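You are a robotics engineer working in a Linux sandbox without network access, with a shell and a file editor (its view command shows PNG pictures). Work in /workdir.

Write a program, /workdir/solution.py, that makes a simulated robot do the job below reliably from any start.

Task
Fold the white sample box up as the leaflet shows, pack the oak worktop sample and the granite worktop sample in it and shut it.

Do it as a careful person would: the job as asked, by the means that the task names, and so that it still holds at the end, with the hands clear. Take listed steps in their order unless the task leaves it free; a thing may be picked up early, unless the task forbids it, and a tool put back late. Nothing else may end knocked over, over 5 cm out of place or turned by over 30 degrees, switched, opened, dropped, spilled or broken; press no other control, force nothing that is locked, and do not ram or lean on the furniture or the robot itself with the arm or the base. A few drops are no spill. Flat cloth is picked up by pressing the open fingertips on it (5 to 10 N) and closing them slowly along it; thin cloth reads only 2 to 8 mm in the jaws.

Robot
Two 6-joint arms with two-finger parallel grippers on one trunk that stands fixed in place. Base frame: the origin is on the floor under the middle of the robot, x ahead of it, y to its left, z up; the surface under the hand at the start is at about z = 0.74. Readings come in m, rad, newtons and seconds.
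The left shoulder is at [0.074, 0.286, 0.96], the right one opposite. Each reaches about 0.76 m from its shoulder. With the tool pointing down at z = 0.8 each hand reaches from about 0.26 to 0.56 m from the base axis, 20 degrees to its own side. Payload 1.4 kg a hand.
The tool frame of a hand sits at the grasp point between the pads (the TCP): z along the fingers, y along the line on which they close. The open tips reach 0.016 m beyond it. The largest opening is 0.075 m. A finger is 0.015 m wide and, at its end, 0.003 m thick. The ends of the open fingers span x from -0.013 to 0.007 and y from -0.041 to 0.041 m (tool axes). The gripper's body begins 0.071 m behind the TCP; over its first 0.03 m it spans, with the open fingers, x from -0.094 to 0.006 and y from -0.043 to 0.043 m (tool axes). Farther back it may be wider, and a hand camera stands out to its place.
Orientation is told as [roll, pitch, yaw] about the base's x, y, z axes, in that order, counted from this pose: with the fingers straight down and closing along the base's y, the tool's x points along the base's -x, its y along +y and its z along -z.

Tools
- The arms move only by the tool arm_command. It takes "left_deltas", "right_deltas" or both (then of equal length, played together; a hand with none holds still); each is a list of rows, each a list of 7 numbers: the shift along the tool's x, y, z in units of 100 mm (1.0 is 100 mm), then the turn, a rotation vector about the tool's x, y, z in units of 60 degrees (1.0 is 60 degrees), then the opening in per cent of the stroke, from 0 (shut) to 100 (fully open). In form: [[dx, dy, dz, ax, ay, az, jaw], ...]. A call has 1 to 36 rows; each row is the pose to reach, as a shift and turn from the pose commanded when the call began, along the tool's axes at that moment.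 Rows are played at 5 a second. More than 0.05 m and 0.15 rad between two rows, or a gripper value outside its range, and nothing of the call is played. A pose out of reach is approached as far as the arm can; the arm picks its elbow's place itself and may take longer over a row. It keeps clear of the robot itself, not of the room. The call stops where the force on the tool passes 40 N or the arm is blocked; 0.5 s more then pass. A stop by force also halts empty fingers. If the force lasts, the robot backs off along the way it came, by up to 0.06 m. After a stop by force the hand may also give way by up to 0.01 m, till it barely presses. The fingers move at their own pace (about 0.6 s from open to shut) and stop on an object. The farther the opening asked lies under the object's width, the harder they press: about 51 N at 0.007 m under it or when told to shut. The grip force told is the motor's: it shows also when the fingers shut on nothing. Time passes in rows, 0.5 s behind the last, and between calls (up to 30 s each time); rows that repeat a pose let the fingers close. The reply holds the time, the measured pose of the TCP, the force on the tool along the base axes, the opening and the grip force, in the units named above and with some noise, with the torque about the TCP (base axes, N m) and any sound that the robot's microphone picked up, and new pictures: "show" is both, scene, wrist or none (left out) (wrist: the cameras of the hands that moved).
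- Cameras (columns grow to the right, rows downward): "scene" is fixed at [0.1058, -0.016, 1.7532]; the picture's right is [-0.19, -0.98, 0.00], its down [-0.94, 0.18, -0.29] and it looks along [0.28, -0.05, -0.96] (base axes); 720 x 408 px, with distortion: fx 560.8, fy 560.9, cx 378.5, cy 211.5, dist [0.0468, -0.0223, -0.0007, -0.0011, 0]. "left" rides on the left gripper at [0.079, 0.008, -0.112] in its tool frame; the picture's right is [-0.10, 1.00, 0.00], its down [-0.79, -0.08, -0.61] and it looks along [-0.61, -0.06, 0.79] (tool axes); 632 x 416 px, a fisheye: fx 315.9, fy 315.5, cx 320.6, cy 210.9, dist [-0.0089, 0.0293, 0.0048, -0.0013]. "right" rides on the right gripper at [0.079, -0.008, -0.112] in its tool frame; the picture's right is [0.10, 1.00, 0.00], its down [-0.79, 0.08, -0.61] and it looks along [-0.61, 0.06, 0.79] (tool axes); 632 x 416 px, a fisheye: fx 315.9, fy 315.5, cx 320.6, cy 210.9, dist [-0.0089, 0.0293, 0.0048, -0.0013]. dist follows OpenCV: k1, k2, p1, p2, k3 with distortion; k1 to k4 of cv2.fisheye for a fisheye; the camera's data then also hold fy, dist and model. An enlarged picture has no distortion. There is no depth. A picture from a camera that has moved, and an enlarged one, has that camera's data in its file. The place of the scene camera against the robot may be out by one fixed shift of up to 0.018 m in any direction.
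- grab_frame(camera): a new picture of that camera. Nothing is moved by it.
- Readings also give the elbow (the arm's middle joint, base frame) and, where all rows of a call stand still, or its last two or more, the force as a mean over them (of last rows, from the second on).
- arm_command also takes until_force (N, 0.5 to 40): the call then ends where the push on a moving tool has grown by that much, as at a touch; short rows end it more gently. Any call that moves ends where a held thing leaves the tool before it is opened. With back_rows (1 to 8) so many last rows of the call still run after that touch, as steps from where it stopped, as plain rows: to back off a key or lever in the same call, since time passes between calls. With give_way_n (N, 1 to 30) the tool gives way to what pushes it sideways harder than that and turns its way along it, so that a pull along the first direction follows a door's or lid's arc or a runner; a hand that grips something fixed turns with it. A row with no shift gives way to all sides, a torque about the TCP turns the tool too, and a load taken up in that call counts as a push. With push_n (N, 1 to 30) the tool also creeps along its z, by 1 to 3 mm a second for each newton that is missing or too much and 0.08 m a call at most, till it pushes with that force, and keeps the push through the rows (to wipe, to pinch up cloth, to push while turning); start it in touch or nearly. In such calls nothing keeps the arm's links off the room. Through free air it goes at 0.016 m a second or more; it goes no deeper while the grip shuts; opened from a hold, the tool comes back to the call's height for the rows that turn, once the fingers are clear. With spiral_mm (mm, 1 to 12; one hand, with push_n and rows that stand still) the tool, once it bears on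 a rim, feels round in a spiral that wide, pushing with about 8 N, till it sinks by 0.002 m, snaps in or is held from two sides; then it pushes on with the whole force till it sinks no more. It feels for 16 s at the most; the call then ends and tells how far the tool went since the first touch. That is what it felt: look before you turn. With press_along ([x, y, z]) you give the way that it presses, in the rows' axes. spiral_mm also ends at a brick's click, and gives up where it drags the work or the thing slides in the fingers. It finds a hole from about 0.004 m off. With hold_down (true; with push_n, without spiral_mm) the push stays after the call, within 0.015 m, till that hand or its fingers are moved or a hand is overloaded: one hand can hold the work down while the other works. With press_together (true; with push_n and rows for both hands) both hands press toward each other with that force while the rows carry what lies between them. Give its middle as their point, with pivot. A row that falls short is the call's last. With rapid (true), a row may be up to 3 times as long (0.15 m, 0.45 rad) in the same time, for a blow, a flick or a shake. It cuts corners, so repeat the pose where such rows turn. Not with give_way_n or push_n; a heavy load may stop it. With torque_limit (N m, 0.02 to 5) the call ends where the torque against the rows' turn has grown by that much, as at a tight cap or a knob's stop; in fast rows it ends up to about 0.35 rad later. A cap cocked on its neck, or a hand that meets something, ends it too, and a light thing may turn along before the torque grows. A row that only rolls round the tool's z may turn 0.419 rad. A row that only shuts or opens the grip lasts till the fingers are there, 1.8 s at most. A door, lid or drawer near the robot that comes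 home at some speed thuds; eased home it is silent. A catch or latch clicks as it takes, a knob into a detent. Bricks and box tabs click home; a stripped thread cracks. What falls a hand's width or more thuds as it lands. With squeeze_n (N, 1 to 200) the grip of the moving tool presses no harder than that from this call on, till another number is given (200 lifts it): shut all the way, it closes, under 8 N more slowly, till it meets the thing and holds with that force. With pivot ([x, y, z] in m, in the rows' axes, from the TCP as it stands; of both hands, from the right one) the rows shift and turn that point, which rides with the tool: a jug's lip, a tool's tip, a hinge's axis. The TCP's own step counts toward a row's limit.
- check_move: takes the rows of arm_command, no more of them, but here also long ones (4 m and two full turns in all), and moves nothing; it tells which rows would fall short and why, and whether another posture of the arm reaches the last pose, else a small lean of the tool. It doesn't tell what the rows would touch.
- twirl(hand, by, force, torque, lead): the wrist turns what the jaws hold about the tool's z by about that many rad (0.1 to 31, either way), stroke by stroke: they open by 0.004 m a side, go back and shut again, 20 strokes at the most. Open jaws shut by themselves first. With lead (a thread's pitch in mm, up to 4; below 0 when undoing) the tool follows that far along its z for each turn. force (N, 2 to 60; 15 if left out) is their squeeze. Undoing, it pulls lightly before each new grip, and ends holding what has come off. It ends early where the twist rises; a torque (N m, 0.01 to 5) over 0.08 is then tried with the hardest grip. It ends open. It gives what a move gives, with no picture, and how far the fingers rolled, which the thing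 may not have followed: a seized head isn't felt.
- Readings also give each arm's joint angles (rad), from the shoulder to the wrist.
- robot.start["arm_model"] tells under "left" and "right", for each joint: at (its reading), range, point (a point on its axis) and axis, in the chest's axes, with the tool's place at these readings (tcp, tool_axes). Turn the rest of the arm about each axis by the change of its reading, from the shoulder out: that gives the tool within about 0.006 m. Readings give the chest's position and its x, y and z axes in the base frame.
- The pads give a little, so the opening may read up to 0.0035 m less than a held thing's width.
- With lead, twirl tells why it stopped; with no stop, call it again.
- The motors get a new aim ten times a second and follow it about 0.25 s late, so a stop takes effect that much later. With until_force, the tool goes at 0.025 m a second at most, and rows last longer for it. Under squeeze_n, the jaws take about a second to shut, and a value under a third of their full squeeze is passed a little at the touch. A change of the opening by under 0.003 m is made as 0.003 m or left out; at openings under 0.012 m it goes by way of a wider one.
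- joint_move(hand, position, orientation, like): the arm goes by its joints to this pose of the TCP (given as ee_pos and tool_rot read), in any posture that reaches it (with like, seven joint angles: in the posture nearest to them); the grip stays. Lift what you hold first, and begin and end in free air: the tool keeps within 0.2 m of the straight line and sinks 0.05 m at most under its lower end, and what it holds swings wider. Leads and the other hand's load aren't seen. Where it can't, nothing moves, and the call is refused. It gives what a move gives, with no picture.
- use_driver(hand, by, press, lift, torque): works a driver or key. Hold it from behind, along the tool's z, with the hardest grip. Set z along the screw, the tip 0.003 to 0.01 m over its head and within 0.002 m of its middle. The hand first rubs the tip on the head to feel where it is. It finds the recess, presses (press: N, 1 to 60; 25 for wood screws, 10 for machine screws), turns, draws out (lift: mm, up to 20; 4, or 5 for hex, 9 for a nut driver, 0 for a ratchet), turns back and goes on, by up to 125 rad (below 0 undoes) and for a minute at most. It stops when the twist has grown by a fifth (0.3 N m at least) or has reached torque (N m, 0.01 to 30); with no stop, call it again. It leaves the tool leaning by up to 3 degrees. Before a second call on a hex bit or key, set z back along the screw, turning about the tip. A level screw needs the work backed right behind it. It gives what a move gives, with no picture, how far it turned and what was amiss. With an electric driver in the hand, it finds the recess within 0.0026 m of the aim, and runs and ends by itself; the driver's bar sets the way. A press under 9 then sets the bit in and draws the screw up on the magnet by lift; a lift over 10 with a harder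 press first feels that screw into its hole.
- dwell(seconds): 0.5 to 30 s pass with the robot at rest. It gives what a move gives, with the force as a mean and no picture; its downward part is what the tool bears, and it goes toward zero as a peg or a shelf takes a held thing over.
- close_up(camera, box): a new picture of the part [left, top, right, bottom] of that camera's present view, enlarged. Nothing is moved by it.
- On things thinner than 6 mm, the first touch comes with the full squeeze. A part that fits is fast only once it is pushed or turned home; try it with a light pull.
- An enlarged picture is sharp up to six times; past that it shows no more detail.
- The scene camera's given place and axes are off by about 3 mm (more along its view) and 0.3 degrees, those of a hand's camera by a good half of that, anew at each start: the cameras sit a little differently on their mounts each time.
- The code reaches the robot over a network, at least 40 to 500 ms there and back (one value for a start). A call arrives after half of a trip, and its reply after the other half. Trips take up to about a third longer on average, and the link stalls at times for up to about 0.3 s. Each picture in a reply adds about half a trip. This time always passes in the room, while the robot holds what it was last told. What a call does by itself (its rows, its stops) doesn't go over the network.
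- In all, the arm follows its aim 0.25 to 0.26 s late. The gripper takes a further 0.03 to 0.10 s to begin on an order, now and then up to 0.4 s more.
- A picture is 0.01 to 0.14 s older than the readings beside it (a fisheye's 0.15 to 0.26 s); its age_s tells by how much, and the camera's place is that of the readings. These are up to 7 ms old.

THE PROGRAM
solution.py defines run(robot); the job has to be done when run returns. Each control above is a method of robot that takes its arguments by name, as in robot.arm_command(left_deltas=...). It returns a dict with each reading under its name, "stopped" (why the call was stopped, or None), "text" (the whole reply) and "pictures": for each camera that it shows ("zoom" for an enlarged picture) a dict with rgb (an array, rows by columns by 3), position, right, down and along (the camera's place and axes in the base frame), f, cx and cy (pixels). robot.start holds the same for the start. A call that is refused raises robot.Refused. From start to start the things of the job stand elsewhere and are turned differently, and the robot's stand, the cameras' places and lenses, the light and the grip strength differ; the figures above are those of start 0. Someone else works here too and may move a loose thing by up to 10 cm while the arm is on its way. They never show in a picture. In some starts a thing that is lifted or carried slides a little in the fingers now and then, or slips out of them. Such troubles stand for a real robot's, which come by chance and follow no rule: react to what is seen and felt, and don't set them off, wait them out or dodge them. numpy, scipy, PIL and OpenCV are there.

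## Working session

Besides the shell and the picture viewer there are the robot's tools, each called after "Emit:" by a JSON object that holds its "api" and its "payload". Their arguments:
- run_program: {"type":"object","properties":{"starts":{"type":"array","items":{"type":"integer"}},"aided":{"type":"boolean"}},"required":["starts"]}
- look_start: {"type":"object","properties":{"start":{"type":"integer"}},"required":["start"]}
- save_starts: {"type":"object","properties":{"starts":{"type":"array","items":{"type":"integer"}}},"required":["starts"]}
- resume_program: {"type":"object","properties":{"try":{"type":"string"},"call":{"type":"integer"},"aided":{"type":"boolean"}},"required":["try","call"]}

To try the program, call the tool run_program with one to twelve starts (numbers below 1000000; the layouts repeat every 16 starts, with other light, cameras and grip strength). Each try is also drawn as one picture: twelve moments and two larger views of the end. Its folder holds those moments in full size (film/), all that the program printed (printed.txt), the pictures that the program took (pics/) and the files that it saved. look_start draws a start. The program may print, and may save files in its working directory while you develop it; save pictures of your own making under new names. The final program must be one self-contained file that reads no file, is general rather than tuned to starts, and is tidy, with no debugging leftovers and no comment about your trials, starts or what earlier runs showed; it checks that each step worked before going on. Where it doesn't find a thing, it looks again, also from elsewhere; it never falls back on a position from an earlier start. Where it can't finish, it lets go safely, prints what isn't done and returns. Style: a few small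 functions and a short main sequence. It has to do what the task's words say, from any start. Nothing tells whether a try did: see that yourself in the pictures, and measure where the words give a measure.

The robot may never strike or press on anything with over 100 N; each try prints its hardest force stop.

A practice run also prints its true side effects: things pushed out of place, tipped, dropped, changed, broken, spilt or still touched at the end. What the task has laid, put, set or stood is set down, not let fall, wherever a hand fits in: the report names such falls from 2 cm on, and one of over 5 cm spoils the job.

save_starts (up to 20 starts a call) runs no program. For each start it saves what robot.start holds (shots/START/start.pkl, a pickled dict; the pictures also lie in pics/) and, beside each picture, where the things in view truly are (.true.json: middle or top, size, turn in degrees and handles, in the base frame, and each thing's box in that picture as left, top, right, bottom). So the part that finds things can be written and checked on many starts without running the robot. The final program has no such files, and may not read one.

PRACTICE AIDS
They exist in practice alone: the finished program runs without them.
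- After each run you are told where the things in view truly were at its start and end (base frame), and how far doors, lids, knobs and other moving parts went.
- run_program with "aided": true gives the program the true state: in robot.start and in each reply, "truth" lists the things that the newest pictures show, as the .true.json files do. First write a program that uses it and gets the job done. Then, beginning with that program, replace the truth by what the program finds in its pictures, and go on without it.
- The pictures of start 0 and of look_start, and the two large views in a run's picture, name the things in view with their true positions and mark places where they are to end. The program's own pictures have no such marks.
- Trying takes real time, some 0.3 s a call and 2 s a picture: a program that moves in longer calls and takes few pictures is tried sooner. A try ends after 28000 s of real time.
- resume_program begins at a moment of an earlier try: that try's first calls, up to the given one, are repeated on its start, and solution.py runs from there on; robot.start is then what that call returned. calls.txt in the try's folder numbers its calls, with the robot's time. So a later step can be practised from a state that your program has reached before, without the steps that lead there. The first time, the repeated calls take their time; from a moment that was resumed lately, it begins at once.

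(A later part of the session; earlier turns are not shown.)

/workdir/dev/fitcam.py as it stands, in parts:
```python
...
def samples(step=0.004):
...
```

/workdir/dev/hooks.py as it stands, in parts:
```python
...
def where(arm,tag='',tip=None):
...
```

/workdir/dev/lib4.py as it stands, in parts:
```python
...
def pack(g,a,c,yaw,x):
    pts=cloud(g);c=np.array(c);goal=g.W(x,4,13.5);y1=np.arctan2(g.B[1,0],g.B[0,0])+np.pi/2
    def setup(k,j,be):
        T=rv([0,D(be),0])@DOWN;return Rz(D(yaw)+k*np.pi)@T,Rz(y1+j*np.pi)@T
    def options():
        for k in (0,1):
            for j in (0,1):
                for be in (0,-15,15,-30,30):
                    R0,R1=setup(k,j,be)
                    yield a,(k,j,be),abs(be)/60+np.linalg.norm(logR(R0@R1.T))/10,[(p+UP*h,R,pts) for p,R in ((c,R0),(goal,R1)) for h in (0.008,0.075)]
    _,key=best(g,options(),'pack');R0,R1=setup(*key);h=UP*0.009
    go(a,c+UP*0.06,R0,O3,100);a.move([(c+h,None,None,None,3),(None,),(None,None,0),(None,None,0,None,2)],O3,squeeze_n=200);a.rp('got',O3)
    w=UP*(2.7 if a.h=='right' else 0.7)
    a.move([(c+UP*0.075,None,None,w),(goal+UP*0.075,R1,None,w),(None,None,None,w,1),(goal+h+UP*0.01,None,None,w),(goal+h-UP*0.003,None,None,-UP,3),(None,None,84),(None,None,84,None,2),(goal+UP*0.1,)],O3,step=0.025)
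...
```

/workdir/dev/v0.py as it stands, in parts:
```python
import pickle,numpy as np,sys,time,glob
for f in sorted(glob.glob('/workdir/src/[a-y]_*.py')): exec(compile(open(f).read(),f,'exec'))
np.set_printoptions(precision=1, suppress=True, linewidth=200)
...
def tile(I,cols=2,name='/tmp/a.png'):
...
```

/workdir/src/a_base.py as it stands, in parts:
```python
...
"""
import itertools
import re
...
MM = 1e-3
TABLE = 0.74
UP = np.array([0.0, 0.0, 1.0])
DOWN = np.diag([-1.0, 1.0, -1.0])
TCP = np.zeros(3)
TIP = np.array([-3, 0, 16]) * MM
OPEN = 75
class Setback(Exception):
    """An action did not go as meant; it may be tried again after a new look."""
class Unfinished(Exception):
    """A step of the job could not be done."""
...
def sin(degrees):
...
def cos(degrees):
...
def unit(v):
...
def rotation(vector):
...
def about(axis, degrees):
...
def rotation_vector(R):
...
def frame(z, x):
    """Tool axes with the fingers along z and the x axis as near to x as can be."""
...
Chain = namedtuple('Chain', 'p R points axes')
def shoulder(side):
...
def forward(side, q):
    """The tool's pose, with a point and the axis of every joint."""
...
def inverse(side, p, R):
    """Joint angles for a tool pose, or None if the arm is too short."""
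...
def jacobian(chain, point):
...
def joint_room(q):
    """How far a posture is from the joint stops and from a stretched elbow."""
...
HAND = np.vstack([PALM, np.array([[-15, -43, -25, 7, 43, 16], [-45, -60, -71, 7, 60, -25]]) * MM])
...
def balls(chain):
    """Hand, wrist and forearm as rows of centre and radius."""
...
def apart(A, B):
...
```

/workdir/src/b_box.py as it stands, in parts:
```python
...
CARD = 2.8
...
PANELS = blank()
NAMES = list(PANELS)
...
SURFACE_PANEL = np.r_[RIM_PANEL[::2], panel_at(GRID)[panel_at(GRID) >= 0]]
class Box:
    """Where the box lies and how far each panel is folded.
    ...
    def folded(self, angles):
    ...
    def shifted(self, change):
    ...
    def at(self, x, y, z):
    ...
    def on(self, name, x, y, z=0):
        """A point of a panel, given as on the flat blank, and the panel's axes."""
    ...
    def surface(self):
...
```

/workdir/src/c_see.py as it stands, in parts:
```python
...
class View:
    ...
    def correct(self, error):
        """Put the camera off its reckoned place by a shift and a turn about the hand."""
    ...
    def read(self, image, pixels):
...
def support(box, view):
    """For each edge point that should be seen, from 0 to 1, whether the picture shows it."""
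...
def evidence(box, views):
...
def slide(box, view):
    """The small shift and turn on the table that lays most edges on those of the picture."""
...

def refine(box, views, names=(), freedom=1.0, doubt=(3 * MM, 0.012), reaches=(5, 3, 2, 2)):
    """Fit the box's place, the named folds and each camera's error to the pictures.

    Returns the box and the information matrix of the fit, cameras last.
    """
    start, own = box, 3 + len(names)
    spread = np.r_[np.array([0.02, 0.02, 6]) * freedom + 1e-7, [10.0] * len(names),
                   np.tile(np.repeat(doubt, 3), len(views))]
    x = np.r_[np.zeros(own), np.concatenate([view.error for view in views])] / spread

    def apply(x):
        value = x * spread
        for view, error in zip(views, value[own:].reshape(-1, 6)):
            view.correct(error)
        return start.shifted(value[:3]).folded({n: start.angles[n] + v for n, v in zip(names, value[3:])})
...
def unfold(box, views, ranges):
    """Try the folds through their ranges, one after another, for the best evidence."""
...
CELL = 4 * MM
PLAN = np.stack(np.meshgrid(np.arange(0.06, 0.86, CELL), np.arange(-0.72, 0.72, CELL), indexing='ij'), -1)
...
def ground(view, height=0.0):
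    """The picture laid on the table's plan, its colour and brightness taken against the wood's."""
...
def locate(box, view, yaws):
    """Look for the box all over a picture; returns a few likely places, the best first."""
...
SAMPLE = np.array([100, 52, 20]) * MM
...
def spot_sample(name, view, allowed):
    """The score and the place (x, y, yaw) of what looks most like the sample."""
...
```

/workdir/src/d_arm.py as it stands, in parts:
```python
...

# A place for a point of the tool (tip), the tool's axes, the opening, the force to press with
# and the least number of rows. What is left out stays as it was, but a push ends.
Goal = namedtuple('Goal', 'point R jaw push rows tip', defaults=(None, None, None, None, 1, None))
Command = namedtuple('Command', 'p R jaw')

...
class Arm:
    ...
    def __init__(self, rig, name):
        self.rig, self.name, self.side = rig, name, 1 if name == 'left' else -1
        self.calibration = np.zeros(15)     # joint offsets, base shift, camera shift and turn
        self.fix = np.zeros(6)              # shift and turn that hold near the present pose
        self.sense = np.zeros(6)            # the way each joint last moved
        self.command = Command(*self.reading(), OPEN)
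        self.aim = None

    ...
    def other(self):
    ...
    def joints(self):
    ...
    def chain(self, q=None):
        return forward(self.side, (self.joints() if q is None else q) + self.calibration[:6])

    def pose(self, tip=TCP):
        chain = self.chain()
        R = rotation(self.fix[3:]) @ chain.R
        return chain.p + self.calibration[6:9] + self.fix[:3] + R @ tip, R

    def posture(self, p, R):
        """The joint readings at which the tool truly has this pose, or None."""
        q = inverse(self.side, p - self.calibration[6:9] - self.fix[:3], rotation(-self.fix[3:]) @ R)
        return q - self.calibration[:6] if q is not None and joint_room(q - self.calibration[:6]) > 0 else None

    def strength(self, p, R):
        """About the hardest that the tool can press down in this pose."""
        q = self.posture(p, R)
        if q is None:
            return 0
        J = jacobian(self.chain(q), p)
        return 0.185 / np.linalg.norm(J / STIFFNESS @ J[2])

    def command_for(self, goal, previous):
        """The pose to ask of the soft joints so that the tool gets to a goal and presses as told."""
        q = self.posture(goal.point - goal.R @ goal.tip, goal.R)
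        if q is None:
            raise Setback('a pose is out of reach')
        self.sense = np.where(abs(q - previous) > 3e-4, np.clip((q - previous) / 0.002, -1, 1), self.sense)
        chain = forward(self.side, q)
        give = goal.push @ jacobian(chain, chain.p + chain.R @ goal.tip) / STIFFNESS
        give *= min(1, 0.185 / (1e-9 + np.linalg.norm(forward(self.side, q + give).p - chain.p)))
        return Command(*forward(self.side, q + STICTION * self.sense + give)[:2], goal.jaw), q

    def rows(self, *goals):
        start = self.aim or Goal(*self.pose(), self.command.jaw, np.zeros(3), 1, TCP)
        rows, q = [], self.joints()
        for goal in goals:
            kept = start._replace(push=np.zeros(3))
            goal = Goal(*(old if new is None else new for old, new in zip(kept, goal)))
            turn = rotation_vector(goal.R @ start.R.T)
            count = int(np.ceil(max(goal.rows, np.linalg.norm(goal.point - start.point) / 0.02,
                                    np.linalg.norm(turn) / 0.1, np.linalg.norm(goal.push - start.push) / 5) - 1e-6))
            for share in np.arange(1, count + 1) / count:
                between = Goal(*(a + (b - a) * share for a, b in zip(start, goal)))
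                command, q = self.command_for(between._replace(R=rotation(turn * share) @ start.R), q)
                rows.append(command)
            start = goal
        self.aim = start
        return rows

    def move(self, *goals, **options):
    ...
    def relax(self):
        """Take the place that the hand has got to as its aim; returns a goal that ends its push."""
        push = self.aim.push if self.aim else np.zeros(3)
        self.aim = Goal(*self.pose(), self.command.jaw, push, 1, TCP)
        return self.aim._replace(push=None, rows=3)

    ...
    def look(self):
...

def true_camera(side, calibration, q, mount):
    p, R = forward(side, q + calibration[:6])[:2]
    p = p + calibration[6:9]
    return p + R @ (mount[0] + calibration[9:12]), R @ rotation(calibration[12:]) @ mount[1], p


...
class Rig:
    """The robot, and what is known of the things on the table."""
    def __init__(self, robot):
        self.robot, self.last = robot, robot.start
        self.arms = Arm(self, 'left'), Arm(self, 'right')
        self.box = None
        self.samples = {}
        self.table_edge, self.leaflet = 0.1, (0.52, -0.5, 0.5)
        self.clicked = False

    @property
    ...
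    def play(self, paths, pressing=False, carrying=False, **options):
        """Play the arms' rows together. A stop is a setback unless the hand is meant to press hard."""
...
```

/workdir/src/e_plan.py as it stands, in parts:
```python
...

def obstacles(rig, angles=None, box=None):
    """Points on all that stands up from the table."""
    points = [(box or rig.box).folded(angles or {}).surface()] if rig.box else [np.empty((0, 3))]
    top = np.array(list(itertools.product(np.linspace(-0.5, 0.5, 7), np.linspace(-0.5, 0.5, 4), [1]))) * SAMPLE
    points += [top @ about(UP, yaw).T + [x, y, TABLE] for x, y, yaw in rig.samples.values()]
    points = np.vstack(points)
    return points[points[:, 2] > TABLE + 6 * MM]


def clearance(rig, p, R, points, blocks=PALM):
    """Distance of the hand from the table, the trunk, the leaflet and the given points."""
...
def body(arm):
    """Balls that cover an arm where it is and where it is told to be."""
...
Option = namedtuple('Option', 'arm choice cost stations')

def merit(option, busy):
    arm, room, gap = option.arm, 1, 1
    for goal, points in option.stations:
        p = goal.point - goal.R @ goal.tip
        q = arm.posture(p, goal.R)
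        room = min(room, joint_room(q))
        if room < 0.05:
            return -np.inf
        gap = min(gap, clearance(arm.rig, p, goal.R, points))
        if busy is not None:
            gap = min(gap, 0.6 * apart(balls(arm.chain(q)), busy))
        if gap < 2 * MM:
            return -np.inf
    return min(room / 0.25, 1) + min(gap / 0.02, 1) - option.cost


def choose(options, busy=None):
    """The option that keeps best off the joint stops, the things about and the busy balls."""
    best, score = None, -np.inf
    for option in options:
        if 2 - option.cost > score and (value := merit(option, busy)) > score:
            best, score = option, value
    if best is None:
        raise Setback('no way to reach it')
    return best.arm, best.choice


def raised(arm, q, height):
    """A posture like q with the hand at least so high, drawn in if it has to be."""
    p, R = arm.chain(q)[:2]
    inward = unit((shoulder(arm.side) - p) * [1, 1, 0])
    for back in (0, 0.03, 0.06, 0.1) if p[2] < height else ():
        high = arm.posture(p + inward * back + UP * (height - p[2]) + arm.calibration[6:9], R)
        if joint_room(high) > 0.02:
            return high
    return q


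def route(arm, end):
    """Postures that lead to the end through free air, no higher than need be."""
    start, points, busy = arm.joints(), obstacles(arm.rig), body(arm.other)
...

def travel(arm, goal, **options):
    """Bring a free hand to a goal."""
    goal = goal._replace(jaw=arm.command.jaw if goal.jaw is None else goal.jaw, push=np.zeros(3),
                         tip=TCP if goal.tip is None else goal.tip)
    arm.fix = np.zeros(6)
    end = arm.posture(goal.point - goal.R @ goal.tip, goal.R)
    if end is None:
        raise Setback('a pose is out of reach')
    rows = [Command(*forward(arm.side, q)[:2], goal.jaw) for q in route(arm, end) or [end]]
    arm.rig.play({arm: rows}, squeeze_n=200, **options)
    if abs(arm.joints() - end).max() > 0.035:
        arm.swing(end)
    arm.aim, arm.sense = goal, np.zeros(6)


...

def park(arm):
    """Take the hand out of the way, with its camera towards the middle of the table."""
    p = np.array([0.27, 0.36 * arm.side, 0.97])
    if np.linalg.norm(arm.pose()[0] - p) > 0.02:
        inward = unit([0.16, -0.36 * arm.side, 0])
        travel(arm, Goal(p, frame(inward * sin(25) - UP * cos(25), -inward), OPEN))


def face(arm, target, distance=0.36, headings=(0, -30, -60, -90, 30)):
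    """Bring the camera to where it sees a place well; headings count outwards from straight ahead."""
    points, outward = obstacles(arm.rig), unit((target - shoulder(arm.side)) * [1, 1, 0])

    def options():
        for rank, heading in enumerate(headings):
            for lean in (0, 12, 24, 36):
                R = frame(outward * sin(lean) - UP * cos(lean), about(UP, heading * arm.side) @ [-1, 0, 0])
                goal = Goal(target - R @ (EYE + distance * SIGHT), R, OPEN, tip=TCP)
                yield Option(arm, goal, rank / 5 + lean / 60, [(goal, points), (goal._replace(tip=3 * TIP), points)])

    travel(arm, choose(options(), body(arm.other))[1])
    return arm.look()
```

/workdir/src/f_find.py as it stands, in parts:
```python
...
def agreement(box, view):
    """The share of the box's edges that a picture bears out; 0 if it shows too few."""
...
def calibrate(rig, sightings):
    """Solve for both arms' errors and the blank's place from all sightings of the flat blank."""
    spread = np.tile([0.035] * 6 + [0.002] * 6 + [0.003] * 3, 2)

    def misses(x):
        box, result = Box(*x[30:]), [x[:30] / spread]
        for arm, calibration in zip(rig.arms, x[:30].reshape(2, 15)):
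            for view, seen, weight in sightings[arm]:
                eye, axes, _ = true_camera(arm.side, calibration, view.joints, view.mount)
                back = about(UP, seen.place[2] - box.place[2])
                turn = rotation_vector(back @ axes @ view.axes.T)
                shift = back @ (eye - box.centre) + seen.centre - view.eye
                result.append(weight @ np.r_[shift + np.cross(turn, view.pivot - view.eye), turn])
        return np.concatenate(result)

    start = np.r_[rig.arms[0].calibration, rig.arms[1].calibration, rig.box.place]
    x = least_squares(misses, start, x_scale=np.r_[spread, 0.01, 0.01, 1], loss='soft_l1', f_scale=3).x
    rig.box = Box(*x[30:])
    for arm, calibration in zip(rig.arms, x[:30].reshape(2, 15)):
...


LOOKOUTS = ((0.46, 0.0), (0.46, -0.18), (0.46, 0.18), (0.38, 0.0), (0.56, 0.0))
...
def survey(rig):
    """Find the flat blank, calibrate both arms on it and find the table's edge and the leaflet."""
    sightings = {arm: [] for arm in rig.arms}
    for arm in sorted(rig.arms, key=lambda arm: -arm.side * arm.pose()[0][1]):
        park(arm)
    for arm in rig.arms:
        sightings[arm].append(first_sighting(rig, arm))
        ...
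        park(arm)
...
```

```bash
cd /workdir/src && python3 - <<'EOF'
import re
def sub(f,a,b,n=1):
    s=open(f).read(); assert s.count(a)>=1,(f,a); open(f,'w').write(s.replace(a,b) if n==0 else s.replace(a,b,n))
# --- goals with methods, calibration with tilt
sub('d_arm.py','''# A place for a point of the tool (tip), the tool's axes, the opening, the force to press with
# and the least number of rows. What is left out stays as it was, but a push ends.
Goal = namedtuple('Goal', 'point R jaw push rows tip', defaults=(None, None, None, None, 1, None))
Command''','''class Goal(namedtuple('Goal', 'point R jaw push rows tip', defaults=(None, None, None, None, 1, None))):
    """A place for a point of the tool (tip), the tool's axes, the opening, the force to press
    with and the least number of rows. What is left out stays as it was, but a push ends."""

    @property
    def tcp(self):
        return self.point - self.R @ self.tip

    def but(self, **changes):
        return self._replace(**changes)

    def moved(self, shift):
        return self.but(point=self.point + shift)

    def up(self, height):
        return self.moved(UP * height)

    def back(self, distance):
        return self.moved(-self.R[:, 2] * distance)


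Command''')
sub('d_arm.py','np.zeros(15)     # joint offsets, base shift, camera shift and turn','np.zeros(18)     # joint offsets, shift and turn of the base, and of the camera')
sub('d_arm.py','return forward(self.side, (self.joints() if q is None else q) + self.calibration[:6])','return true_chain(self.side, self.calibration, self.joints() if q is None else q)')
sub('d_arm.py','return chain.p + self.calibration[6:9] + self.fix[:3] + R @ tip, R','return chain.p + self.fix[:3] + R @ tip, R')
sub('d_arm.py','''        q = inverse(self.side, p - self.calibration[6:9] - self.fix[:3], rotation(-self.fix[3:]) @ R)
''','''        base, level = shoulder(self.side), rotation(-self.calibration[9:12])
        q = inverse(self.side, base + level @ (p - self.fix[:3] - self.calibration[6:9] - base),
                    level @ rotation(-self.fix[3:]) @ R)
''')
sub('d_arm.py','''    def strength(self, p, R):
        """About the hardest that the tool can press down in this pose."""
        q = self.posture(p, R)
        if q is None:
            return 0
        J = jacobian(self.chain(q), p)''','''    def strength(self, goal):
        """About the hardest that the tool can press down at a goal."""
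        q = self.posture(goal.tcp, goal.R)
        if q is None:
            return 0
        J = jacobian(self.chain(q), goal.tcp)''')
sub('d_arm.py','q = self.posture(goal.point - goal.R @ goal.tip, goal.R)','q = self.posture(goal.tcp, goal.R)')
sub('d_arm.py','start._replace(push=np.zeros(3))','start.but(push=np.zeros(3))')
sub('d_arm.py','between._replace(','between.but(')
sub('d_arm.py','self.aim._replace(push=None, rows=3)','self.aim.but(push=None, jaw=None, rows=3)')
sub('d_arm.py','''def true_camera(side, calibration, q, mount):
    p, R = forward(side, q + calibration[:6])[:2]
    p = p + calibration[6:9]
    return p + R @ (mount[0] + calibration[9:12]), R @ rotation(calibration[12:]) @ mount[1], p''','''def true_chain(side, calibration, q):
    chain, base, tilt = forward(side, q + calibration[:6]), shoulder(side), rotation(calibration[9:12])
    points = (np.vstack([chain.p, chain.points]) - base) @ tilt.T + base + calibration[6:9]
    return Chain(points[0], tilt @ chain.R, points[1:], chain.axes @ tilt.T)


def true_camera(side, calibration, q, mount):
    p, R = true_chain(side, calibration, q)[:2]
    return p + R @ (mount[0] + calibration[12:15]), R @ rotation(calibration[15:]) @ mount[1], p''')
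sub('d_arm.py','''        self.clicked = False
''','''        self.bare = np.zeros(PLAN.shape[:2], bool)
        self.clicked = False
''')
sub('f_find.py','spread = np.tile([0.035] * 6 + [0.002] * 6 + [0.003] * 3, 2)','spread = np.tile(np.repeat([0.035, 0.035, 0.006, 0.012, 0.002, 0.003], 3), 2)')
sub('f_find.py','x[30:]','x[36:]',0);sub('f_find.py','x[:30]','x[:36]',0);sub('f_find.py','reshape(2, 15)','reshape(2, 18)',0)
# --- refine with a spread for each fold
sub('c_see.py','def refine(box, views, names=(), freedom=1.0','def refine(box, views, loose=(), freedom=1.0')
sub('c_see.py','''    """Fit the box's place, the named folds and each camera's error to the pictures.
''','''    """Fit the box's place, the loose folds (name and spread) and each camera's error to the pictures.
''')
sub('c_see.py','''    start, own = box, 3 + len(names)
''','''    start, own, names = box, 3 + len(loose), [name for name, _ in loose]
''')
sub('c_see.py','[10.0] * len(names)','[degrees for _, degrees in loose]')
# --- planning
s=open('e_plan.py').read()
a=s.index('def merit(');b=s.index('def travel(')
s=s[:a]+'''def merit(option, busy):
    arm, room, gap, way = option.arm, 1, 1, None
    for goal, points in option.stations:
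        q = arm.posture(goal.tcp, goal.R)
        room = min(room, joint_room(q))
        if room < 0.05:
            return -np.inf
        way = abs(q - arm.joints()).max() if way is None else way
        gap = min(gap, clearance(arm.rig, goal.tcp, goal.R, points))
        if busy is not None:
            gap = min(gap, 0.6 * apart(balls(arm.chain(q)), busy))
        if gap < 2 * MM:
            return -np.inf
    return min(room / 0.25, 1) + min(gap / 0.02, 1) - option.cost - 0.05 * way


def choose(options, busy=None):
    """The option that keeps best off the joint stops, the things about and the busy balls."""
    best, score = None, -np.inf
    for option in options:
        if 2 - option.cost > score and (value := merit(option, busy)) > score:
            best, score = option, value
    if best is None:
        raise Setback('no way to reach it')
    return best


def sweep(option):
    """Balls that cover the arm at all stations of an option."""
    arm = option.arm
    return np.vstack([balls(arm.chain(arm.posture(goal.tcp, goal.R))) for goal, _ in option.stations])


def raised(arm, q, height):
    """A posture like q with the hand at least so high, drawn in if it has to be."""
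    p, R = arm.chain(q)[:2]
    inward = unit((shoulder(arm.side) - p) * [1, 1, 0])
    for back in (0, 0.03, 0.06, 0.1) if p[2] < height else ():
        high = arm.posture(p + inward * back + UP * (height - p[2]), R)
        if joint_room(high) > 0.02:
            return high
    return q


def leg(start, end):
    """Postures from one to another, with a pause at the end so that no corner is cut."""
    way = abs(end - start).max()
    return [*np.linspace(start, end, int(way / 0.08) + 2)[1:], end] if way else []


def route(arm, end):
    """Postures that lead to the end through free air, no higher than need be."""
    start, points, busy = arm.joints(), obstacles(arm.rig), body(arm.other)
    floor = min(arm.chain(start).p[2], arm.chain(end).p[2], TABLE + 0.1) - 0.025
    best = None
    for height in (0, 0.85, 0.9, 0.96, 1.02, 1.08):
        stops = [start, raised(arm, start, height), raised(arm, end, height), end]
        path = [q for a, b in zip(stops, stops[1:]) for q in leg(a, b)]
        gaps = [min(clearance(arm.rig, c.p, c.R, points, HAND), apart(balls(c), busy), c.p[2] - floor)
                for c in map(arm.chain, path)]
        lack = np.sum(np.maximum(0.02 - np.array(gaps), 0) ** 2)
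        if best is None or lack < 0.8 * best[0] - 1e-5:
            best = lack, path
    return best[1]


'''+s[b:]
s=s.replace('''    goal = goal._replace(jaw=arm.command.jaw if goal.jaw is None else goal.jaw, push=np.zeros(3),
                         tip=TCP if goal.tip is None else goal.tip)''','''    goal = goal.but(jaw=arm.command.jaw if goal.jaw is None else goal.jaw, push=np.zeros(3),
                    tip=TCP if goal.tip is None else goal.tip)''')
s=s.replace('arm.posture(goal.point - goal.R @ goal.tip, goal.R)','arm.posture(goal.tcp, goal.R)').replace('goal._replace(tip=3 * TIP)','goal.but(tip=3 * TIP)')
s=s.replace('travel(arm, choose(options(), body(arm.other))[1])','travel(arm, choose(options(), body(arm.other)).choice)')
s=s.replace('def travel(arm, goal, **options):','def travel(arm, goal):').replace('squeeze_n=200, **options)','squeeze_n=200)')
s=s.replace('''def park(arm):
    """Take the hand out of the way, with its camera towards the middle of the table."""
    p = np.array([0.27, 0.36 * arm.side, 0.97])
    if np.linalg.norm(arm.pose()[0] - p) > 0.02:
        inward = unit([0.16, -0.36 * arm.side, 0])
        travel(arm, Goal(p, frame(inward * sin(25) - UP * cos(25), -inward), OPEN))
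''','''def berth(arm):
    """A pose out of the way, with the camera towards the middle of the table."""
    inward = unit([0.16, -0.36 * arm.side, 0])
    return Goal(np.array([0.27, 0.36 * arm.side, 0.97]), frame(inward * sin(25) - UP * cos(25), -inward), OPEN)


def parked(arm):
    return np.linalg.norm(arm.pose()[0] - berth(arm).point) < 0.025


def park(*arms):
    for arm in arms:
        if not parked(arm):
            travel(arm, berth(arm))
''')
open('e_plan.py','w').write(s)
sub('f_find.py','''    for arm in sorted(rig.arms, key=lambda arm: -arm.side * arm.pose()[0][1]):
        park(arm)
''','''    park(*sorted(rig.arms, key=lambda arm: -arm.side * arm.pose()[0][1]))
''')
EOF
cat > g_watch.py <<'EOF'
# ---------------------------------------------------------- watching the box

def fit(box, views, ranges, freedom=1.0):
    """Fit the box, lying about as given, to the pictures, and search the named folds through their ranges."""
    fullest = max(views, key=lambda view: len(support(box, view)))
    for view in views:
        view.correct(np.zeros(6))
    box = box.shifted(slide(box, fullest))
    if ranges:
        box = unfold(refine(box, views, freedom=freedom, reaches=(5, 3))[0], views, ranges)
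    loose = [(name, 6 if name in ranges else 2) for name, angle in box.angles.items() if angle > 3 or name in ranges]
    return refine(box, views, loose, freedom)[0]


def align(arm, steady=False):
    """Take up from a look how the hand truly stands to the box.

    Steady keeps the box's reckoned place, by which the other hand is working.
    """
    rig, view = arm.rig, arm.look()
    if len(support(rig.box, view)) <= 40:
        return
    seen = fit(rig.box, [view], {}, 0.2)
    if agreement(seen, view) < 0.55 or steady and np.linalg.norm(seen.centre - rig.box.centre) > 0.012:
        raise Setback('the box is not as it was')
    rig.box = rig.box if steady else seen
    back = about(UP, rig.box.place[2] - seen.place[2])
    p = back @ (view.pivot + view.error[:3] - seen.centre) + rig.box.centre
    arm.fix = np.r_[p - view.pivot, rotation_vector(back @ rotation(view.error[3:]))]


def best_fit(guesses, views, ranges):
    """The guess that fits the pictures best, fitted, or None if the first picture bears out none."""
    fits = []
    for guess in guesses:
        if len(support(guess, views[0])) > 40:
            box = fit(guess, views, ranges)
            if agreement(box, views[0]) > 0.65:
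                fits.append((evidence(box, views), box))
    return max(fits, key=lambda pair: pair[0])[1] if fits else None


def search(rig, ranges, shapes):
    """Look for the box all over the table."""
    for (x, y), arm in itertools.product(LOOKOUTS[:3], rig.arms):
        park(arm.other)
        view = face(arm, np.array([x, y, TABLE]), 0.45)
        yaws = rig.box.place[2] + np.arange(-45, 46, 3)
        box = best_fit([guess for shape in shapes for guess in locate(shape, view, yaws)[:2]], [view], ranges)
        if box:
            return box
    raise Unfinished('the box was lost from sight')


def inspect(rig, ranges, expected=None):
    """Measure the box's place and the named folds with both cameras."""
    shapes = [rig.box] + [rig.box.folded(expected)] * bool(expected)
    chosen = np.isin(SURFACE_PANEL, [NAMES.index(name) for name in ranges or ['floor']])
    spot = (2 * shapes[-1].surface()[chosen].mean(0) + rig.box.centre) / 3
    arm = min(rig.arms, key=lambda arm: parked(arm) - 0.1 * arm.side * np.sign(spot[1]))
    park(arm.other)
    views = [face(arm, spot, 0.32), arm.other.look()]
    rig.box = best_fit(shapes, views, ranges) or search(rig, ranges, shapes)


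EOF
cat > h_touch.py <<'EOF'
# ---------------------------------------------------- holding and gripping card

def leading(R, way):
    """The point of the shut fingertips that comes first when they move this way."""
    return TIP + np.clip(8 * R.T @ way, -1, 1) * [8, 3, 0] * MM


def finger(R, way, opening):
    """The tip of the finger that lies this way from the other."""
    return TIP + [0, np.sign(R[:, 1] @ way) * opening / 2 * MM, 0]


def touch_down(goal, force):
    """Goals that bring the tool gently down on a place and press there."""
    return goal.up(8 * MM), Goal(), goal.up(-5 * MM).but(rows=3), Goal(), goal.but(push=-UP * force, rows=3)


def hold(arm, spots, force, away, leans=(15, 25, 35, 0), busy=None, steady=False):
    """Press the box down at one of the spots with the shut fingers, the hand leaning away along its y."""
    rig, points = arm.rig, obstacles(arm.rig)

    def pose(spot, lean, heading, spin):
        way = about(UP, heading) @ rig.box.way(0, away, 0)
        R = frame(-UP * cos(lean) - way * sin(lean), way) @ about(UP, spin)
        return Goal(rig.box.at(*spot), R, 0, tip=leading(R, -UP))

    def options():
        for choice in itertools.product(spots, leans, (0, -30, 30, -60, 60), (0, 90, 180, 270)):
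            goal, (spot, lean, heading, _) = pose(*choice), choice
            cost = spots.index(spot) / 20 + abs(lean - leans[0]) / 150 + abs(heading) / 300
            cost += max(0, 1.5 * force - arm.strength(goal)) / 10
            yield Option(arm, choice, cost, [(goal.up(0.07), points), (goal, points)])

    choice = choose(options(), body(arm.other) if busy is None else busy).choice
    travel(arm, pose(*choice).up(0.07))
    align(arm, steady)
    goal = pose(*choice)
    arm.move(*touch_down(goal, min(force, 0.65 * arm.strength(goal))))


def lift_off(arm, height=0.07):
    start = arm.relax()
    arm.move(start.but(rows=4), Goal(), start.up(height))


def grip_goal(box, name, spot, into, skew, flip):
    """The pose that grips a panel at a spot, the fingers pointing into it, but for a skew."""
    point, R = box.on(name, *spot)
    way = about(UP, skew) @ [*into, 0]
    return Goal(point, frame(R @ way, R @ np.cross(way, UP) * flip), tip=TCP)


def grip_options(arm, shapes, name, spots, into, skews=(0, -15, 15, -30, 30), cost=lambda skew, flip: abs(skew) / 60):
    """Ways to grip a panel and to keep hold of it while the box goes through these shapes."""
    clouds = [obstacles(arm.rig, box=shape) for shape in shapes]
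    for spot, skew, flip in itertools.product(spots, skews, (1, -1)):
        choice = name, spot, into, skew, flip
        stations = [(grip_goal(shape, *choice), points) for shape, points in zip(shapes, clouds)]
        ends = [(goal.back(0.045), points) for goal, points in (stations[0], stations[-1])]
        yield Option(arm, choice, cost(skew, flip) + spots.index(spot) / 20, ends + stations)


def take(option, angles, jaw, steady=False):
    """Grip the card as planned; returns the pose of this grip as a function of the folds."""
    arm = option.arm

    def pose(angles):
        return grip_goal(arm.rig.box.folded(angles), *option.choice)

    start = pose(angles).back(0.045).but(jaw=jaw)
    travel(arm, start.up(0.04) if start.R[2, 2] > -0.8 else start)
    align(arm, steady)
    goal = pose(angles)
    arm.move(goal.back(0.045), goal.but(rows=3), Goal(), Goal(jaw=0), Goal(rows=3))
    if arm.opening() < 1:
        raise Setback('the fingers missed the card')
    return pose


def letting_go(goal, jaw=32):
    """Goals that open the fingers and draw them off the card."""
    return Goal(jaw=jaw), Goal(rows=2), goal.back(0.048)


def let_go(rig):
    """After a setback: end all pushes, open the fingers and draw the hands back."""
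    for arm in rig.arms:
        if parked(arm):
            continue
        start = arm.relax()
        for goals in ((start, Goal(jaw=OPEN * (arm.opening() > 1)), Goal(rows=3)),
                      (start.back(0.04).up(0.01),), (start.back(0.04).up(0.06),)):
            with contextlib.suppress(Setback):
                arm.move(*goals, squeeze_n=200)


EOF
cat > i_fold.py <<'EOF'
# ------------------------------------------------------------------- folding

STROKE_LEAN = 35


def stroke_path(length, start, goal):
    """One stroke that levers a panel up between the fingers, one of which stands on its parent.

    Returns how far inside the hinge that finger stands, whether the stroke gets
    to the goal, and rows of the fold's angle, the hand's lean and the opening.
    """
    inset, leans = min(52, 70 - length * cos(start)), np.linspace(0, STROKE_LEAN, 8)
    reach = (length * sin(start) + 1.5 + inset * sin(leans)) / length
    last, square = reach[-1] > 1.15, STROKE_LEAN + 90
    angles = np.minimum(goal, leans + np.degrees(np.arcsin(np.minimum(reach, 1))))
    end = goal if last else angles[-1]
    if last:
        angles = np.linspace(start, min(goal, square), 8)
    path = [(angle, lean, min(OPEN, inset * cos(lean) + length * cos(angle - lean) + 1.5))
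            for angle, lean in zip(angles, leans)]
    for angle in np.linspace(angles[-1], end, int((end - angles[-1]) / 7) + 2)[1:]:
        radius = inset * sin(STROKE_LEAN)
        x, z = inset + radius * cos(angle) + 1.4 * sin(angle), radius * sin(angle) - 1.4 * cos(angle) - 1.4
        path.append((angle, np.degrees(np.arctan2(z, x)), np.hypot(x, z)) if angle > square else path[-1])
    return inset, last, path


def lever(rig, name, length, goal, stands):
    """Fold a panel on by one stroke; stands are places along its hinge for the hand."""
    panel, start = PANELS[name], max(0, rig.box.angles[name])
    inset, last, path = stroke_path(length, start, goal)
    clouds = [obstacles(rig, {name: angle}) for angle in (start, path[3][0], path[7][0], path[-1][0])]

    def pose(stand, skew, flip, lean, opening):
        outward = rig.box.way(*panel.outward, 0)
        hinge = np.cross(outward, UP)
        R = about(hinge, lean) @ about(outward, skew) @ frame(-UP, flip * hinge)
        foot = np.array(panel.outward) * (panel.hinge - inset) + np.abs(panel.outward[::-1]) * stand
        tip = finger(R, -outward, opening + 2) + (leading(R, -UP) - TIP) * [1, 0, 0]
        return Goal(rig.box.at(*foot, 3), R, tip=tip)

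    def options():
        for choice in itertools.product(stands, (0, -10, 10, -20, 20, -30, 30), (1, -1)):
            first, leaning = pose(*choice, 0, OPEN), [pose(*choice, *path[k][1:]) for k in (3, 7, -1)]
            stations = [(first.up(0.065), clouds[0]), *zip([first, *leaning], clouds),
                        (pose(*choice, STROKE_LEAN, OPEN).up(0.06), clouds[0])]
            for arm in rig.arms:
                cost = max(0, 22 - arm.strength(leaning[1])) / 10 + abs(choice[1]) / 60
                yield Option(arm, choice, cost + abs(choice[0] - np.mean(stands)) / 400, stations)

    arm, choice = choose(options())[:2]
    flat = start < 6
    park(arm.other)
    travel(arm, pose(*choice, -3.5 * flat, OPEN).up(0.065).but(jaw=OPEN))
    align(arm)
    arm.move(*touch_down(pose(*choice, -3.5 * flat, OPEN), 13))
    press, inward = -22 * UP, rig.box.way(*panel.outward, 0) * (-2.5 if flat else -2)
    pinch = 0 if last else 15 if flat else 8
    opening = min(OPEN, inset + length * cos(start) + 1.5)
    goals = [Goal(push=press, rows=2),
             pose(*choice, -3.5 * flat, opening).but(jaw=opening - pinch, push=press + inward),
             pose(*choice, 0.5 * flat, opening).but(push=press + inward, rows=8 if flat else 1)]
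    goals += [pose(*choice, lean, gap).but(jaw=gap - pinch, push=press + inward * (1 + (angle > 110)))
              for angle, lean, gap in path[1:]]
    free = pose(*choice, STROKE_LEAN, OPEN).but(jaw=OPEN)
    goals += [Goal(push=press + inward, rows=3), pose(*choice, *path[7][1:]).but(jaw=path[7][2], push=press, rows=3),
              free.but(push=0.6 * press, rows=4), Goal(push=0.3 * press, rows=2), Goal(rows=2), free.up(0.06)]
    arm.move(*goals, squeeze_n=24 if last else 9)


def hold_lid(rig, busy=None, steady=False):
    hold(rig.lid_arm, [(0, 215, 3), (-30, 215, 3), (0, 190, 3)], 20, 1, busy=busy, steady=steady)


def fold_ear(rig, name, goal=160):
    """Swing an ear well in, so that it springs back to square, while the other hand holds the box."""
    side, (_, end) = PANELS[name].parent, PANELS[name].outward
    across, start, rest = PANELS[side].outward[0], rig.box.angles[name], 0.6 * (goal - 15)
    arm = rig.front_arm if end < 0 else rig.lid_arm

    def options():
        for lead in (0, 14, 28):
            shapes = [rig.box.folded({side: 89, name: angle}) for angle in (*np.linspace(start + lead, goal, 6), rest)]
            for option in grip_options(arm, shapes, name, [(130 * across, 117.3 * end)], (-across, 0), cost=lambda skew, flip:
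                                       lead / 14 + abs(skew) / 60 + 0.3 * (flip * across * end > 0)):
                yield option._replace(choice=(lead, option.choice))

    option = choose(options())
    lead, choice = option.choice
    park(arm)
    if end < 0:
        hold_lid(rig, sweep(option))
    else:
        hold(arm.other, [(0, -73, 52), (-45, -73, 52), (45, -73, 52)], 14, -1, (35, 25, 45), sweep(option))
    pose = take(option._replace(choice=choice), {side: 89, name: start + lead}, 38 + 1.2 * lead)
    there = [pose({side: 89, name: angle}).but(push=-1.5 * UP) for angle in np.linspace(start + lead, goal, 12)[1:]]
    back = [pose({side: 89, name: angle}) for angle in np.linspace(goal, rest, 5)[1:]]
    arm.move(*there, there[-1].but(rows=4))
    arm.move(*back, *letting_go(back[-1], 27))
    lift_off(arm.other)


def front_folds(front, top, inner, *_):
    return {'front': front, 'top': top, 'inner': inner}


# The three folds of the front wall, and the forces along the wall and across it that crease them.
FRONT_PATH = ((14, 10, 6, 0, 1), (20, 25, 8, 0.3, 4), (26, 50, 8, 0, 5), (26, 75, 8, 0, 4), (22, 102, 8, 0, 2),
              (40, 84, 6, 2, 2), (60, 66, 3, 3.5, 2), (84, 50, 0, 4.5, 3), (65, 52, 0, 2, 1), (46, 54, 0, 0, 0))


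def reach_under_front(option):
    """Get one finger under the flat front edge while the other hand tips the box up by its side."""
    arm, rig = option.arm, option.arm.rig
    R = grip_goal(rig.box.folded(front_folds(0, 36, 0)), *option.choice).R
    park(arm.other)
    travel(arm, Goal(rig.box.at(0, -196, 50), R, 36, tip=finger(R, -UP, 40)))
    align(arm)
    spots = [(-127, y) for y in (10, 30, 50)]
    side = take(choose(grip_options(arm.other, [rig.box], 'near side', spots, (1, 0)), body(arm)), {}, 38, True)({})
    arm.other.move(side.up(0.028).but(push=0.6 * UP, rows=4))
    arm.move(Goal(rig.box.at(0, -196, 6)), Goal(rows=2), Goal(rig.box.at(0, -166, 6), rows=4), Goal())
    arm.other.move(side.but(rows=4), *letting_go(side))


def crease_front(rig):
    """Grip the front's end and bend its top fold and its foot, so that it stays half curled."""
    arm, box = rig.front_arm, rig.box
    shapes = [box.folded(front_folds(*FRONT_PATH[k])) for k in (0, 2, 4, 7, 9)]
    option = choose(grip_options(arm, shapes, 'inner', [(0, -175)], (0, 1), (0, -12, 12, -25, 25)))

    def pose(front, top, inner, along, across):
        shape = rig.box.folded(front_folds(front, top, inner))
        goal, fold = grip_goal(shape, *option.choice), shape.on('inner', 0, -132.3)[0]
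        push = shape.way(0, sin(front), cos(front)) * along + shape.way(0, cos(front), -sin(front)) * across
        return goal.but(point=fold, tip=goal.R.T @ (fold - goal.point), push=push, rows=2)

    if box.on('inner', 0, -181)[0][2] < TABLE + 0.02:
        reach_under_front(option)
        hold_lid(rig, sweep(option), steady=True)
        first = grip_goal(rig.box.folded(front_folds(*FRONT_PATH[0])), *option.choice)
        arm.move(first.but(jaw=0, push=1.5 * UP, rows=4), Goal(push=1.5 * UP, rows=2))
        if arm.opening() < 1:
            raise Setback('the fingers missed the card')
    else:
        hold_lid(rig, sweep(option))
        take(option, {}, 45)
    path = [pose(*row) for row in FRONT_PATH]
    arm.move(*path[1:3], path[2], *path[3:5], path[4])
    arm.move(*path[5:8], path[7].but(rows=4), *path[8:], *letting_go(path[-1].but(push=None), 34))
    lift_off(arm.other)


# The three folds as the front is rolled over, and the force inwards and upwards.
ROLL_PATH = ((78, 86, 6, 1, -4.5), (84, 98, 8, 2, -6.5), (89, 110, 9, 2.5, -7.5), (90, 119, 12, 3, -7.5),
             (90, 120, 22, 3, -7), (90, 120, 31, 3, -7), (90, 102, 54, 3, -6), (90, 82, 80, 3, -5), (90, 66, 105, 3, -4))


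def roll_path(box):
    """Rows of the outer fingertip's place, the span to the inner one and the force, for rolling the front over."""
    def tips(*folds):
        shape = box.folded(front_folds(*folds))
        return shape.on('front', 0, -99.5, -1.5)[0], *shape.on('inner', 0, -162.3, -1.5)

    outer, inner, _ = tips(*ROLL_PATH[0])
    span, now = inner - outer, [box.angles[name] for name in ('front', 'top', 'inner')]
    path = [(tips(*now)[1] - span + box.way(0, *shift) * MM, span, None) for shift in ((-25, 45), (-22, 0))]
    for *folds, force in ((*now, 0), (60, 64, 2, 1.2), (72, 75, 4, 3)):
        _, inner, R = tips(*folds)
        path.append((inner - span, span, force * R[:, 2]))
    for row in ROLL_PATH:
        outer, inner, _ = tips(*row)
        path.append((outer, inner - outer, box.way(0, *row[3:])))
    return path


def roll_front(rig):
    """Raise the curled front between the open fingers and close them, so that it rolls over the ears."""
    arm, points = rig.front_arm, obstacles(rig, front_folds(90, 90, 90))

    def poses(skew, flip):
        for point, span, push in roll_path(rig.box):
            way, opening = unit(span), np.linalg.norm(span) / MM
            R = about(way, skew) @ frame(np.cross(way, rig.box.way(1, 0, 0)) * rig.box.lid_side, rig.box.way(flip, 0, 0))
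            yield Goal(point, R, opening, push, 2, finger(R, -way, opening))

    option = choose(Option(arm, choice, abs(choice[0]) / 60, [(goal, points) for goal in poses(*choice)])
                    for choice in itertools.product((0, -12, 12, -25, 25), (1, -1)))
    park(arm)
    hold_lid(rig, sweep(option))
    travel(arm, next(poses(*option.choice)))
    align(arm)
    path = list(poses(*option.choice))
    for part in (path[1:6], path[6:9], path[9:11], path[11:]):
        arm.move(*part, part[-1])
    last = path[-1]
    arm.move(last.but(R=frame(-UP, last.R[:, 0]), jaw=0, tip=last.tip * [1, 0.6, 1], rows=3), Goal(push=last.push, rows=3))
    start = arm.relax()
    arm.move(start, Goal(jaw=52), Goal(rows=2), start.up(0.06))
    lift_off(arm.other)


def lock_front(rig):
    """Press the rolled front down till its tabs are home."""
    arm = rig.front_arm
    park(arm.other)
    hold(arm, [(0, -72.5, 52)], 8, -1, (0, 8))
    for force in (15, 22, 29):
        arm.move(Goal(push=-force * UP, rows=3), Goal(push=-force * UP, rows=2), pressing=True)
        if arm.aim is None:
            break
    lift_off(arm)


EOF
cat > j_lid.py <<'EOF'
# ------------------------------------------------------------------- the lid

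def lift_lid(rig, busy_floor, goal=60):
    """Lift the flat lid by a wing, far enough for the fingers to get under it afterwards."""
    arm, rest = rig.lid_arm, 0.6 * (goal - 22)
    shapes = [rig.box.folded({'back': angle}) for angle in (*np.linspace(0, goal, 5), rest)]
    option = choose(option for name, s in (('near wing', -1), ('far wing', 1)) for option in grip_options(
        arm, shapes, name, [(113 * s, 238)], (-s, 0), [skew * s for skew in (35, 50, 20, 60)],
        lambda skew, flip: abs(abs(skew) - 40) / 100))
    busy_floor(sweep(option))
    pose = take(option, {}, 34)
    there = [pose({'back': angle}).but(push=rig.box.way(0, -sin(angle), cos(angle)))
             for angle in np.linspace(0, goal, 9)[1:]]
    back = [pose({'back': angle}) for angle in np.linspace(goal, rest, 5)[1:]]
    arm.move(*there, there[-1].but(push=1.3 * there[-1].push, rows=3), *back, *letting_go(back[-1], 30))


def hold_floor(rig, busy):
    park(rig.lid_arm)
    hold(rig.front_arm, [(0, 10, 3), (0, -10, 3)], 14, -1, (45, 38, 52), busy)


def loosen_lid(rig):
    lift_lid(rig, lambda busy: hold_floor(rig, busy))
    lift_off(rig.front_arm)


def push_goal(box, back, lid, heading, spin, gap=0):
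    """The pose in which the shut fingertips push the lid from behind, or wait a gap short of it."""
    point, axes = box.folded({'back': back, 'lid': lid}).on('lid', 0, 247.7, -1.4 - gap)
    lean, way = np.interp(back + lid, (40, 90, 180), (72, 62, 30)), box.way(sin(heading), -cos(heading), 0)
    R = frame(way * sin(lean) - UP * cos(lean), box.way(-cos(heading), -sin(heading), 0)) @ about(UP, spin * box.lid_side)
    return Goal(point, R, 0, 2 * axes[:, 2] * (gap == 0), 3, leading(R, axes[:, 2]))


def plan_push(rig, path):
    clouds = [obstacles(rig, {'back': back, 'lid': lid}) for back, lid in path]
    return choose(Option(rig.lid_arm, choice, abs(choice[0] - 20) / 100,
                         [(push_goal(rig.box, *folds, *choice), points) for folds, points in zip(path, clouds)])
                  for choice in itertools.product((20, 0, 35), (0, 90, 180, 270)))


def push_lid(rig, option, path, steady=False):
    """Push the lid through pairs of angles of the back and the lid."""
    arm = option.arm
    travel(arm, push_goal(rig.box, *path[0], *option.choice, 15).moved(rig.box.way(0, 0.06, 0)))
    align(arm, steady)
    goals = [push_goal(rig.box, *folds, *option.choice) for folds in path[1:]]
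    arm.move(push_goal(rig.box, *path[0], *option.choice, 15), *goals, goals[-1].but(rows=2))


def raise_back(rig):
    """Push the back wall upright against the ears, and ease it off again."""
    path = [(rig.box.angles['back'], rig.box.angles['lid']), (50, 0), (70, 0), (91, 8)]
    option = plan_push(rig, path)
    hold_floor(rig, sweep(option))
    push_lid(rig, option, path)
    clear = push_goal(rig.box, 36, 0, *option.choice, 10)
    option.arm.move(push_goal(rig.box, 70, 0, *option.choice).but(push=None), clear,
                    clear.moved(rig.box.way(0, 0.05, 0)))
    lift_off(rig.front_arm)


def fork_goal(arm, lid, force=0, reach=60, rise=0, opening=None):
    """The pose with one fingertip on the lid and the other behind the back wall, which it keeps upright."""
    box = arm.rig.box
    point, axes = box.folded({'back': 90, 'lid': lid}).on('lid', 0, 125.7 + reach, -1.4)
    span = point - box.at(0, 78.6, 38 + rise)
    opening = min(OPEN, opening or np.linalg.norm(span) / MM)
    across = box.way(1, 0, 0) * np.sign(box.way(1, 0, 0) @ arm.aim.R[:, 0])
    z = np.cross(across, span)
    R = frame(-np.sign(z[2]) * z, across)
    return Goal(point, R, opening, 2.5 * axes[:, 2] - box.way(0, force, 0), 4, finger(R, span, opening))


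def shut_lid(rig):
    """Bring the lid down with one hand while the other steers its flap in behind the front, then press it home."""
    pusher, guide, angles = rig.lid_arm, rig.front_arm, rig.box.angles
    lid = min(angles['lid'], 42)
    path = [(angles['back'], angles['lid'])] + [(back, lid) for back in (50, 70, 90) if back > angles['back']]
    path += [(90, (lid + 42) / 2), (90, 42)]
    option = plan_push(rig, path)
    park(pusher)
    hold(guide, [(0, -75, 52)], 10, -1, (50,), sweep(option))
    push_lid(rig, option, path, steady=True)
    pusher.move(fork_goal(pusher, 50, 0, 100, 30, 20), fork_goal(pusher, 56, 0, 60, 20, OPEN),
                fork_goal(pusher, 56, opening=OPEN), fork_goal(pusher, 56))
    box = rig.box

    def flap(angle, gap=0):
        return box.folded({'back': 90, 'lid': 56, 'flap': angle}).on('flap', 0, 298.7, -1.4 - gap)[0]

    near = flap(angles['flap'], 12)
    guide.move(Goal(box.at(0, -78, 54), rows=3, tip=TIP), Goal(box.at(0, -115, 70)),
               Goal(near - box.way(0, 0.03, 0)), Goal(near))
    stages = [(56, flap(angles['flap']), 0), (56, flap(min(angles['flap'] + 20, 85)), 1.5), (56, flap(90), 3),
              (56, flap(104), 4), (64, box.at(0, -54, 80), 4), (71, box.at(0, -56, 67), 4),
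              (78, box.at(0, -58, 59), 4), (80, box.at(0, -76, 60), 0)]
    for part in (stages[:4], stages[4:5], stages[5:6], stages[6:7], stages[7:]):
        rig.play({pusher: pusher.rows(*(fork_goal(pusher, lid, force) for lid, _, force in part)),
                  guide: guide.rows(*(Goal(point, push=box.way(0, force, 0), rows=4) for _, point, force in part))})
    guide.move(Goal(box.at(0, -110, 75)), Goal(box.at(0, -90, 100)), Goal(box.at(0, -50, 88)),
               Goal(box.at(0, -50, 72), rows=3), Goal(box.at(0, -52, 52), push=-4 * UP, rows=6),
               Goal(push=-12 * UP, rows=4))
    start = pusher.relax()
    pusher.move(start.moved(box.way(0, 5, 10) * MM).but(jaw=OPEN), start.up(0.06))
    start = guide.relax()
    guide.move(start.but(rows=6), start.up(0.01).but(rows=6), start.up(0.08))


EOF
cat > k_samples.py <<'EOF'
# --------------------------------------------------------------- the samples

SAMPLE_LOOKOUTS = ((0.45, 0.36), (0.45, 0.5), (0.45, 0.16), (0.58, 0.3), (0.33, 0.3))
GRIP_HEIGHT = 0.019
# A place for a sample: x, y and yaw, the height of what it lies on there, and its drawback.
Berth = namedtuple('Berth', 'place height cost')


def sight_samples(rig, view, names):
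    """Note the named samples that a picture shows, and the bare table; returns the names found."""
    table, (foot, right, left) = ground(view), rig.leaflet
    rig.bare |= table.seen & (table.paler < 0.13) & (table.brighter > -0.6)
    x, y = np.moveaxis(PLAN, -1, 0)
    allowed = (x > rig.table_edge) & (abs(y) < 0.65) & ~((x > foot) & (y > right) & (y < left))
    found = []
    for name in names:
        score, place = spot_sample(name, view, allowed)
        if score > 0.55:
            rig.samples[name] = place
            found.append(name)
    return found


def find_samples(rig, names):
    """Look for the samples, first where they last were, then all over the table."""
    missing = list(names)
    spots = [rig.samples.pop(name)[:2] for name in names if name in rig.samples]
    for x, y in spots + [(x, y * side) for x, y in SAMPLE_LOOKOUTS for side in (1, -1)]:
        arm = rig.arms[y < 0]
        park(arm.other)
        with contextlib.suppress(Setback):
            view = face(arm, np.array([x, y, TABLE]), 0.38, (-60, -90, -30, 0))
            missing = [name for name in missing if name not in sight_samples(rig, view, [name])]
        if not missing:
            return
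    raise Unfinished(f'the {missing[0]} sample was not found')


def footprint(place):
    corners = np.array(list(itertools.product(np.linspace(-0.5, 0.5, 5), (-0.5, 0, 0.5), [0]))) * SAMPLE
    return corners @ about(UP, place[2]).T + [*place[:2], TABLE]


def on_box(box, place):
    """A sample's outline in the box's own millimetres."""
    return (footprint(place) - box.centre) @ box.axes / MM


def packed(rig, name):
    return (abs(on_box(rig.box, rig.samples[name])[:, :2]) < (92, 82)).all()


def work_place(rig):
    """The box at the place where both hands can best work on it."""
    x, side = min(max(0.395, rig.table_edge + 0.09), rig.leaflet[0] - 0.182), rig.box.lid_side
    return Box(x, -0.035 * side, 90 - 87 * side, rig.box.angles)


def in_the_way(rig, place, margin=0):
    """Whether a sample here would be met by the hands at their work, or by the box on its way there."""
    goal = work_place(rig)
    x, y, _ = on_box(goal, place).T
    if ((abs(x) < 165 + margin) & (y > -350 - margin) & (y < 345 + margin)).any():
        return True
    way = [rig.box.shifted((goal.place - rig.box.place) * share).surface()[:, :2] for share in np.linspace(0, 1, 5)]
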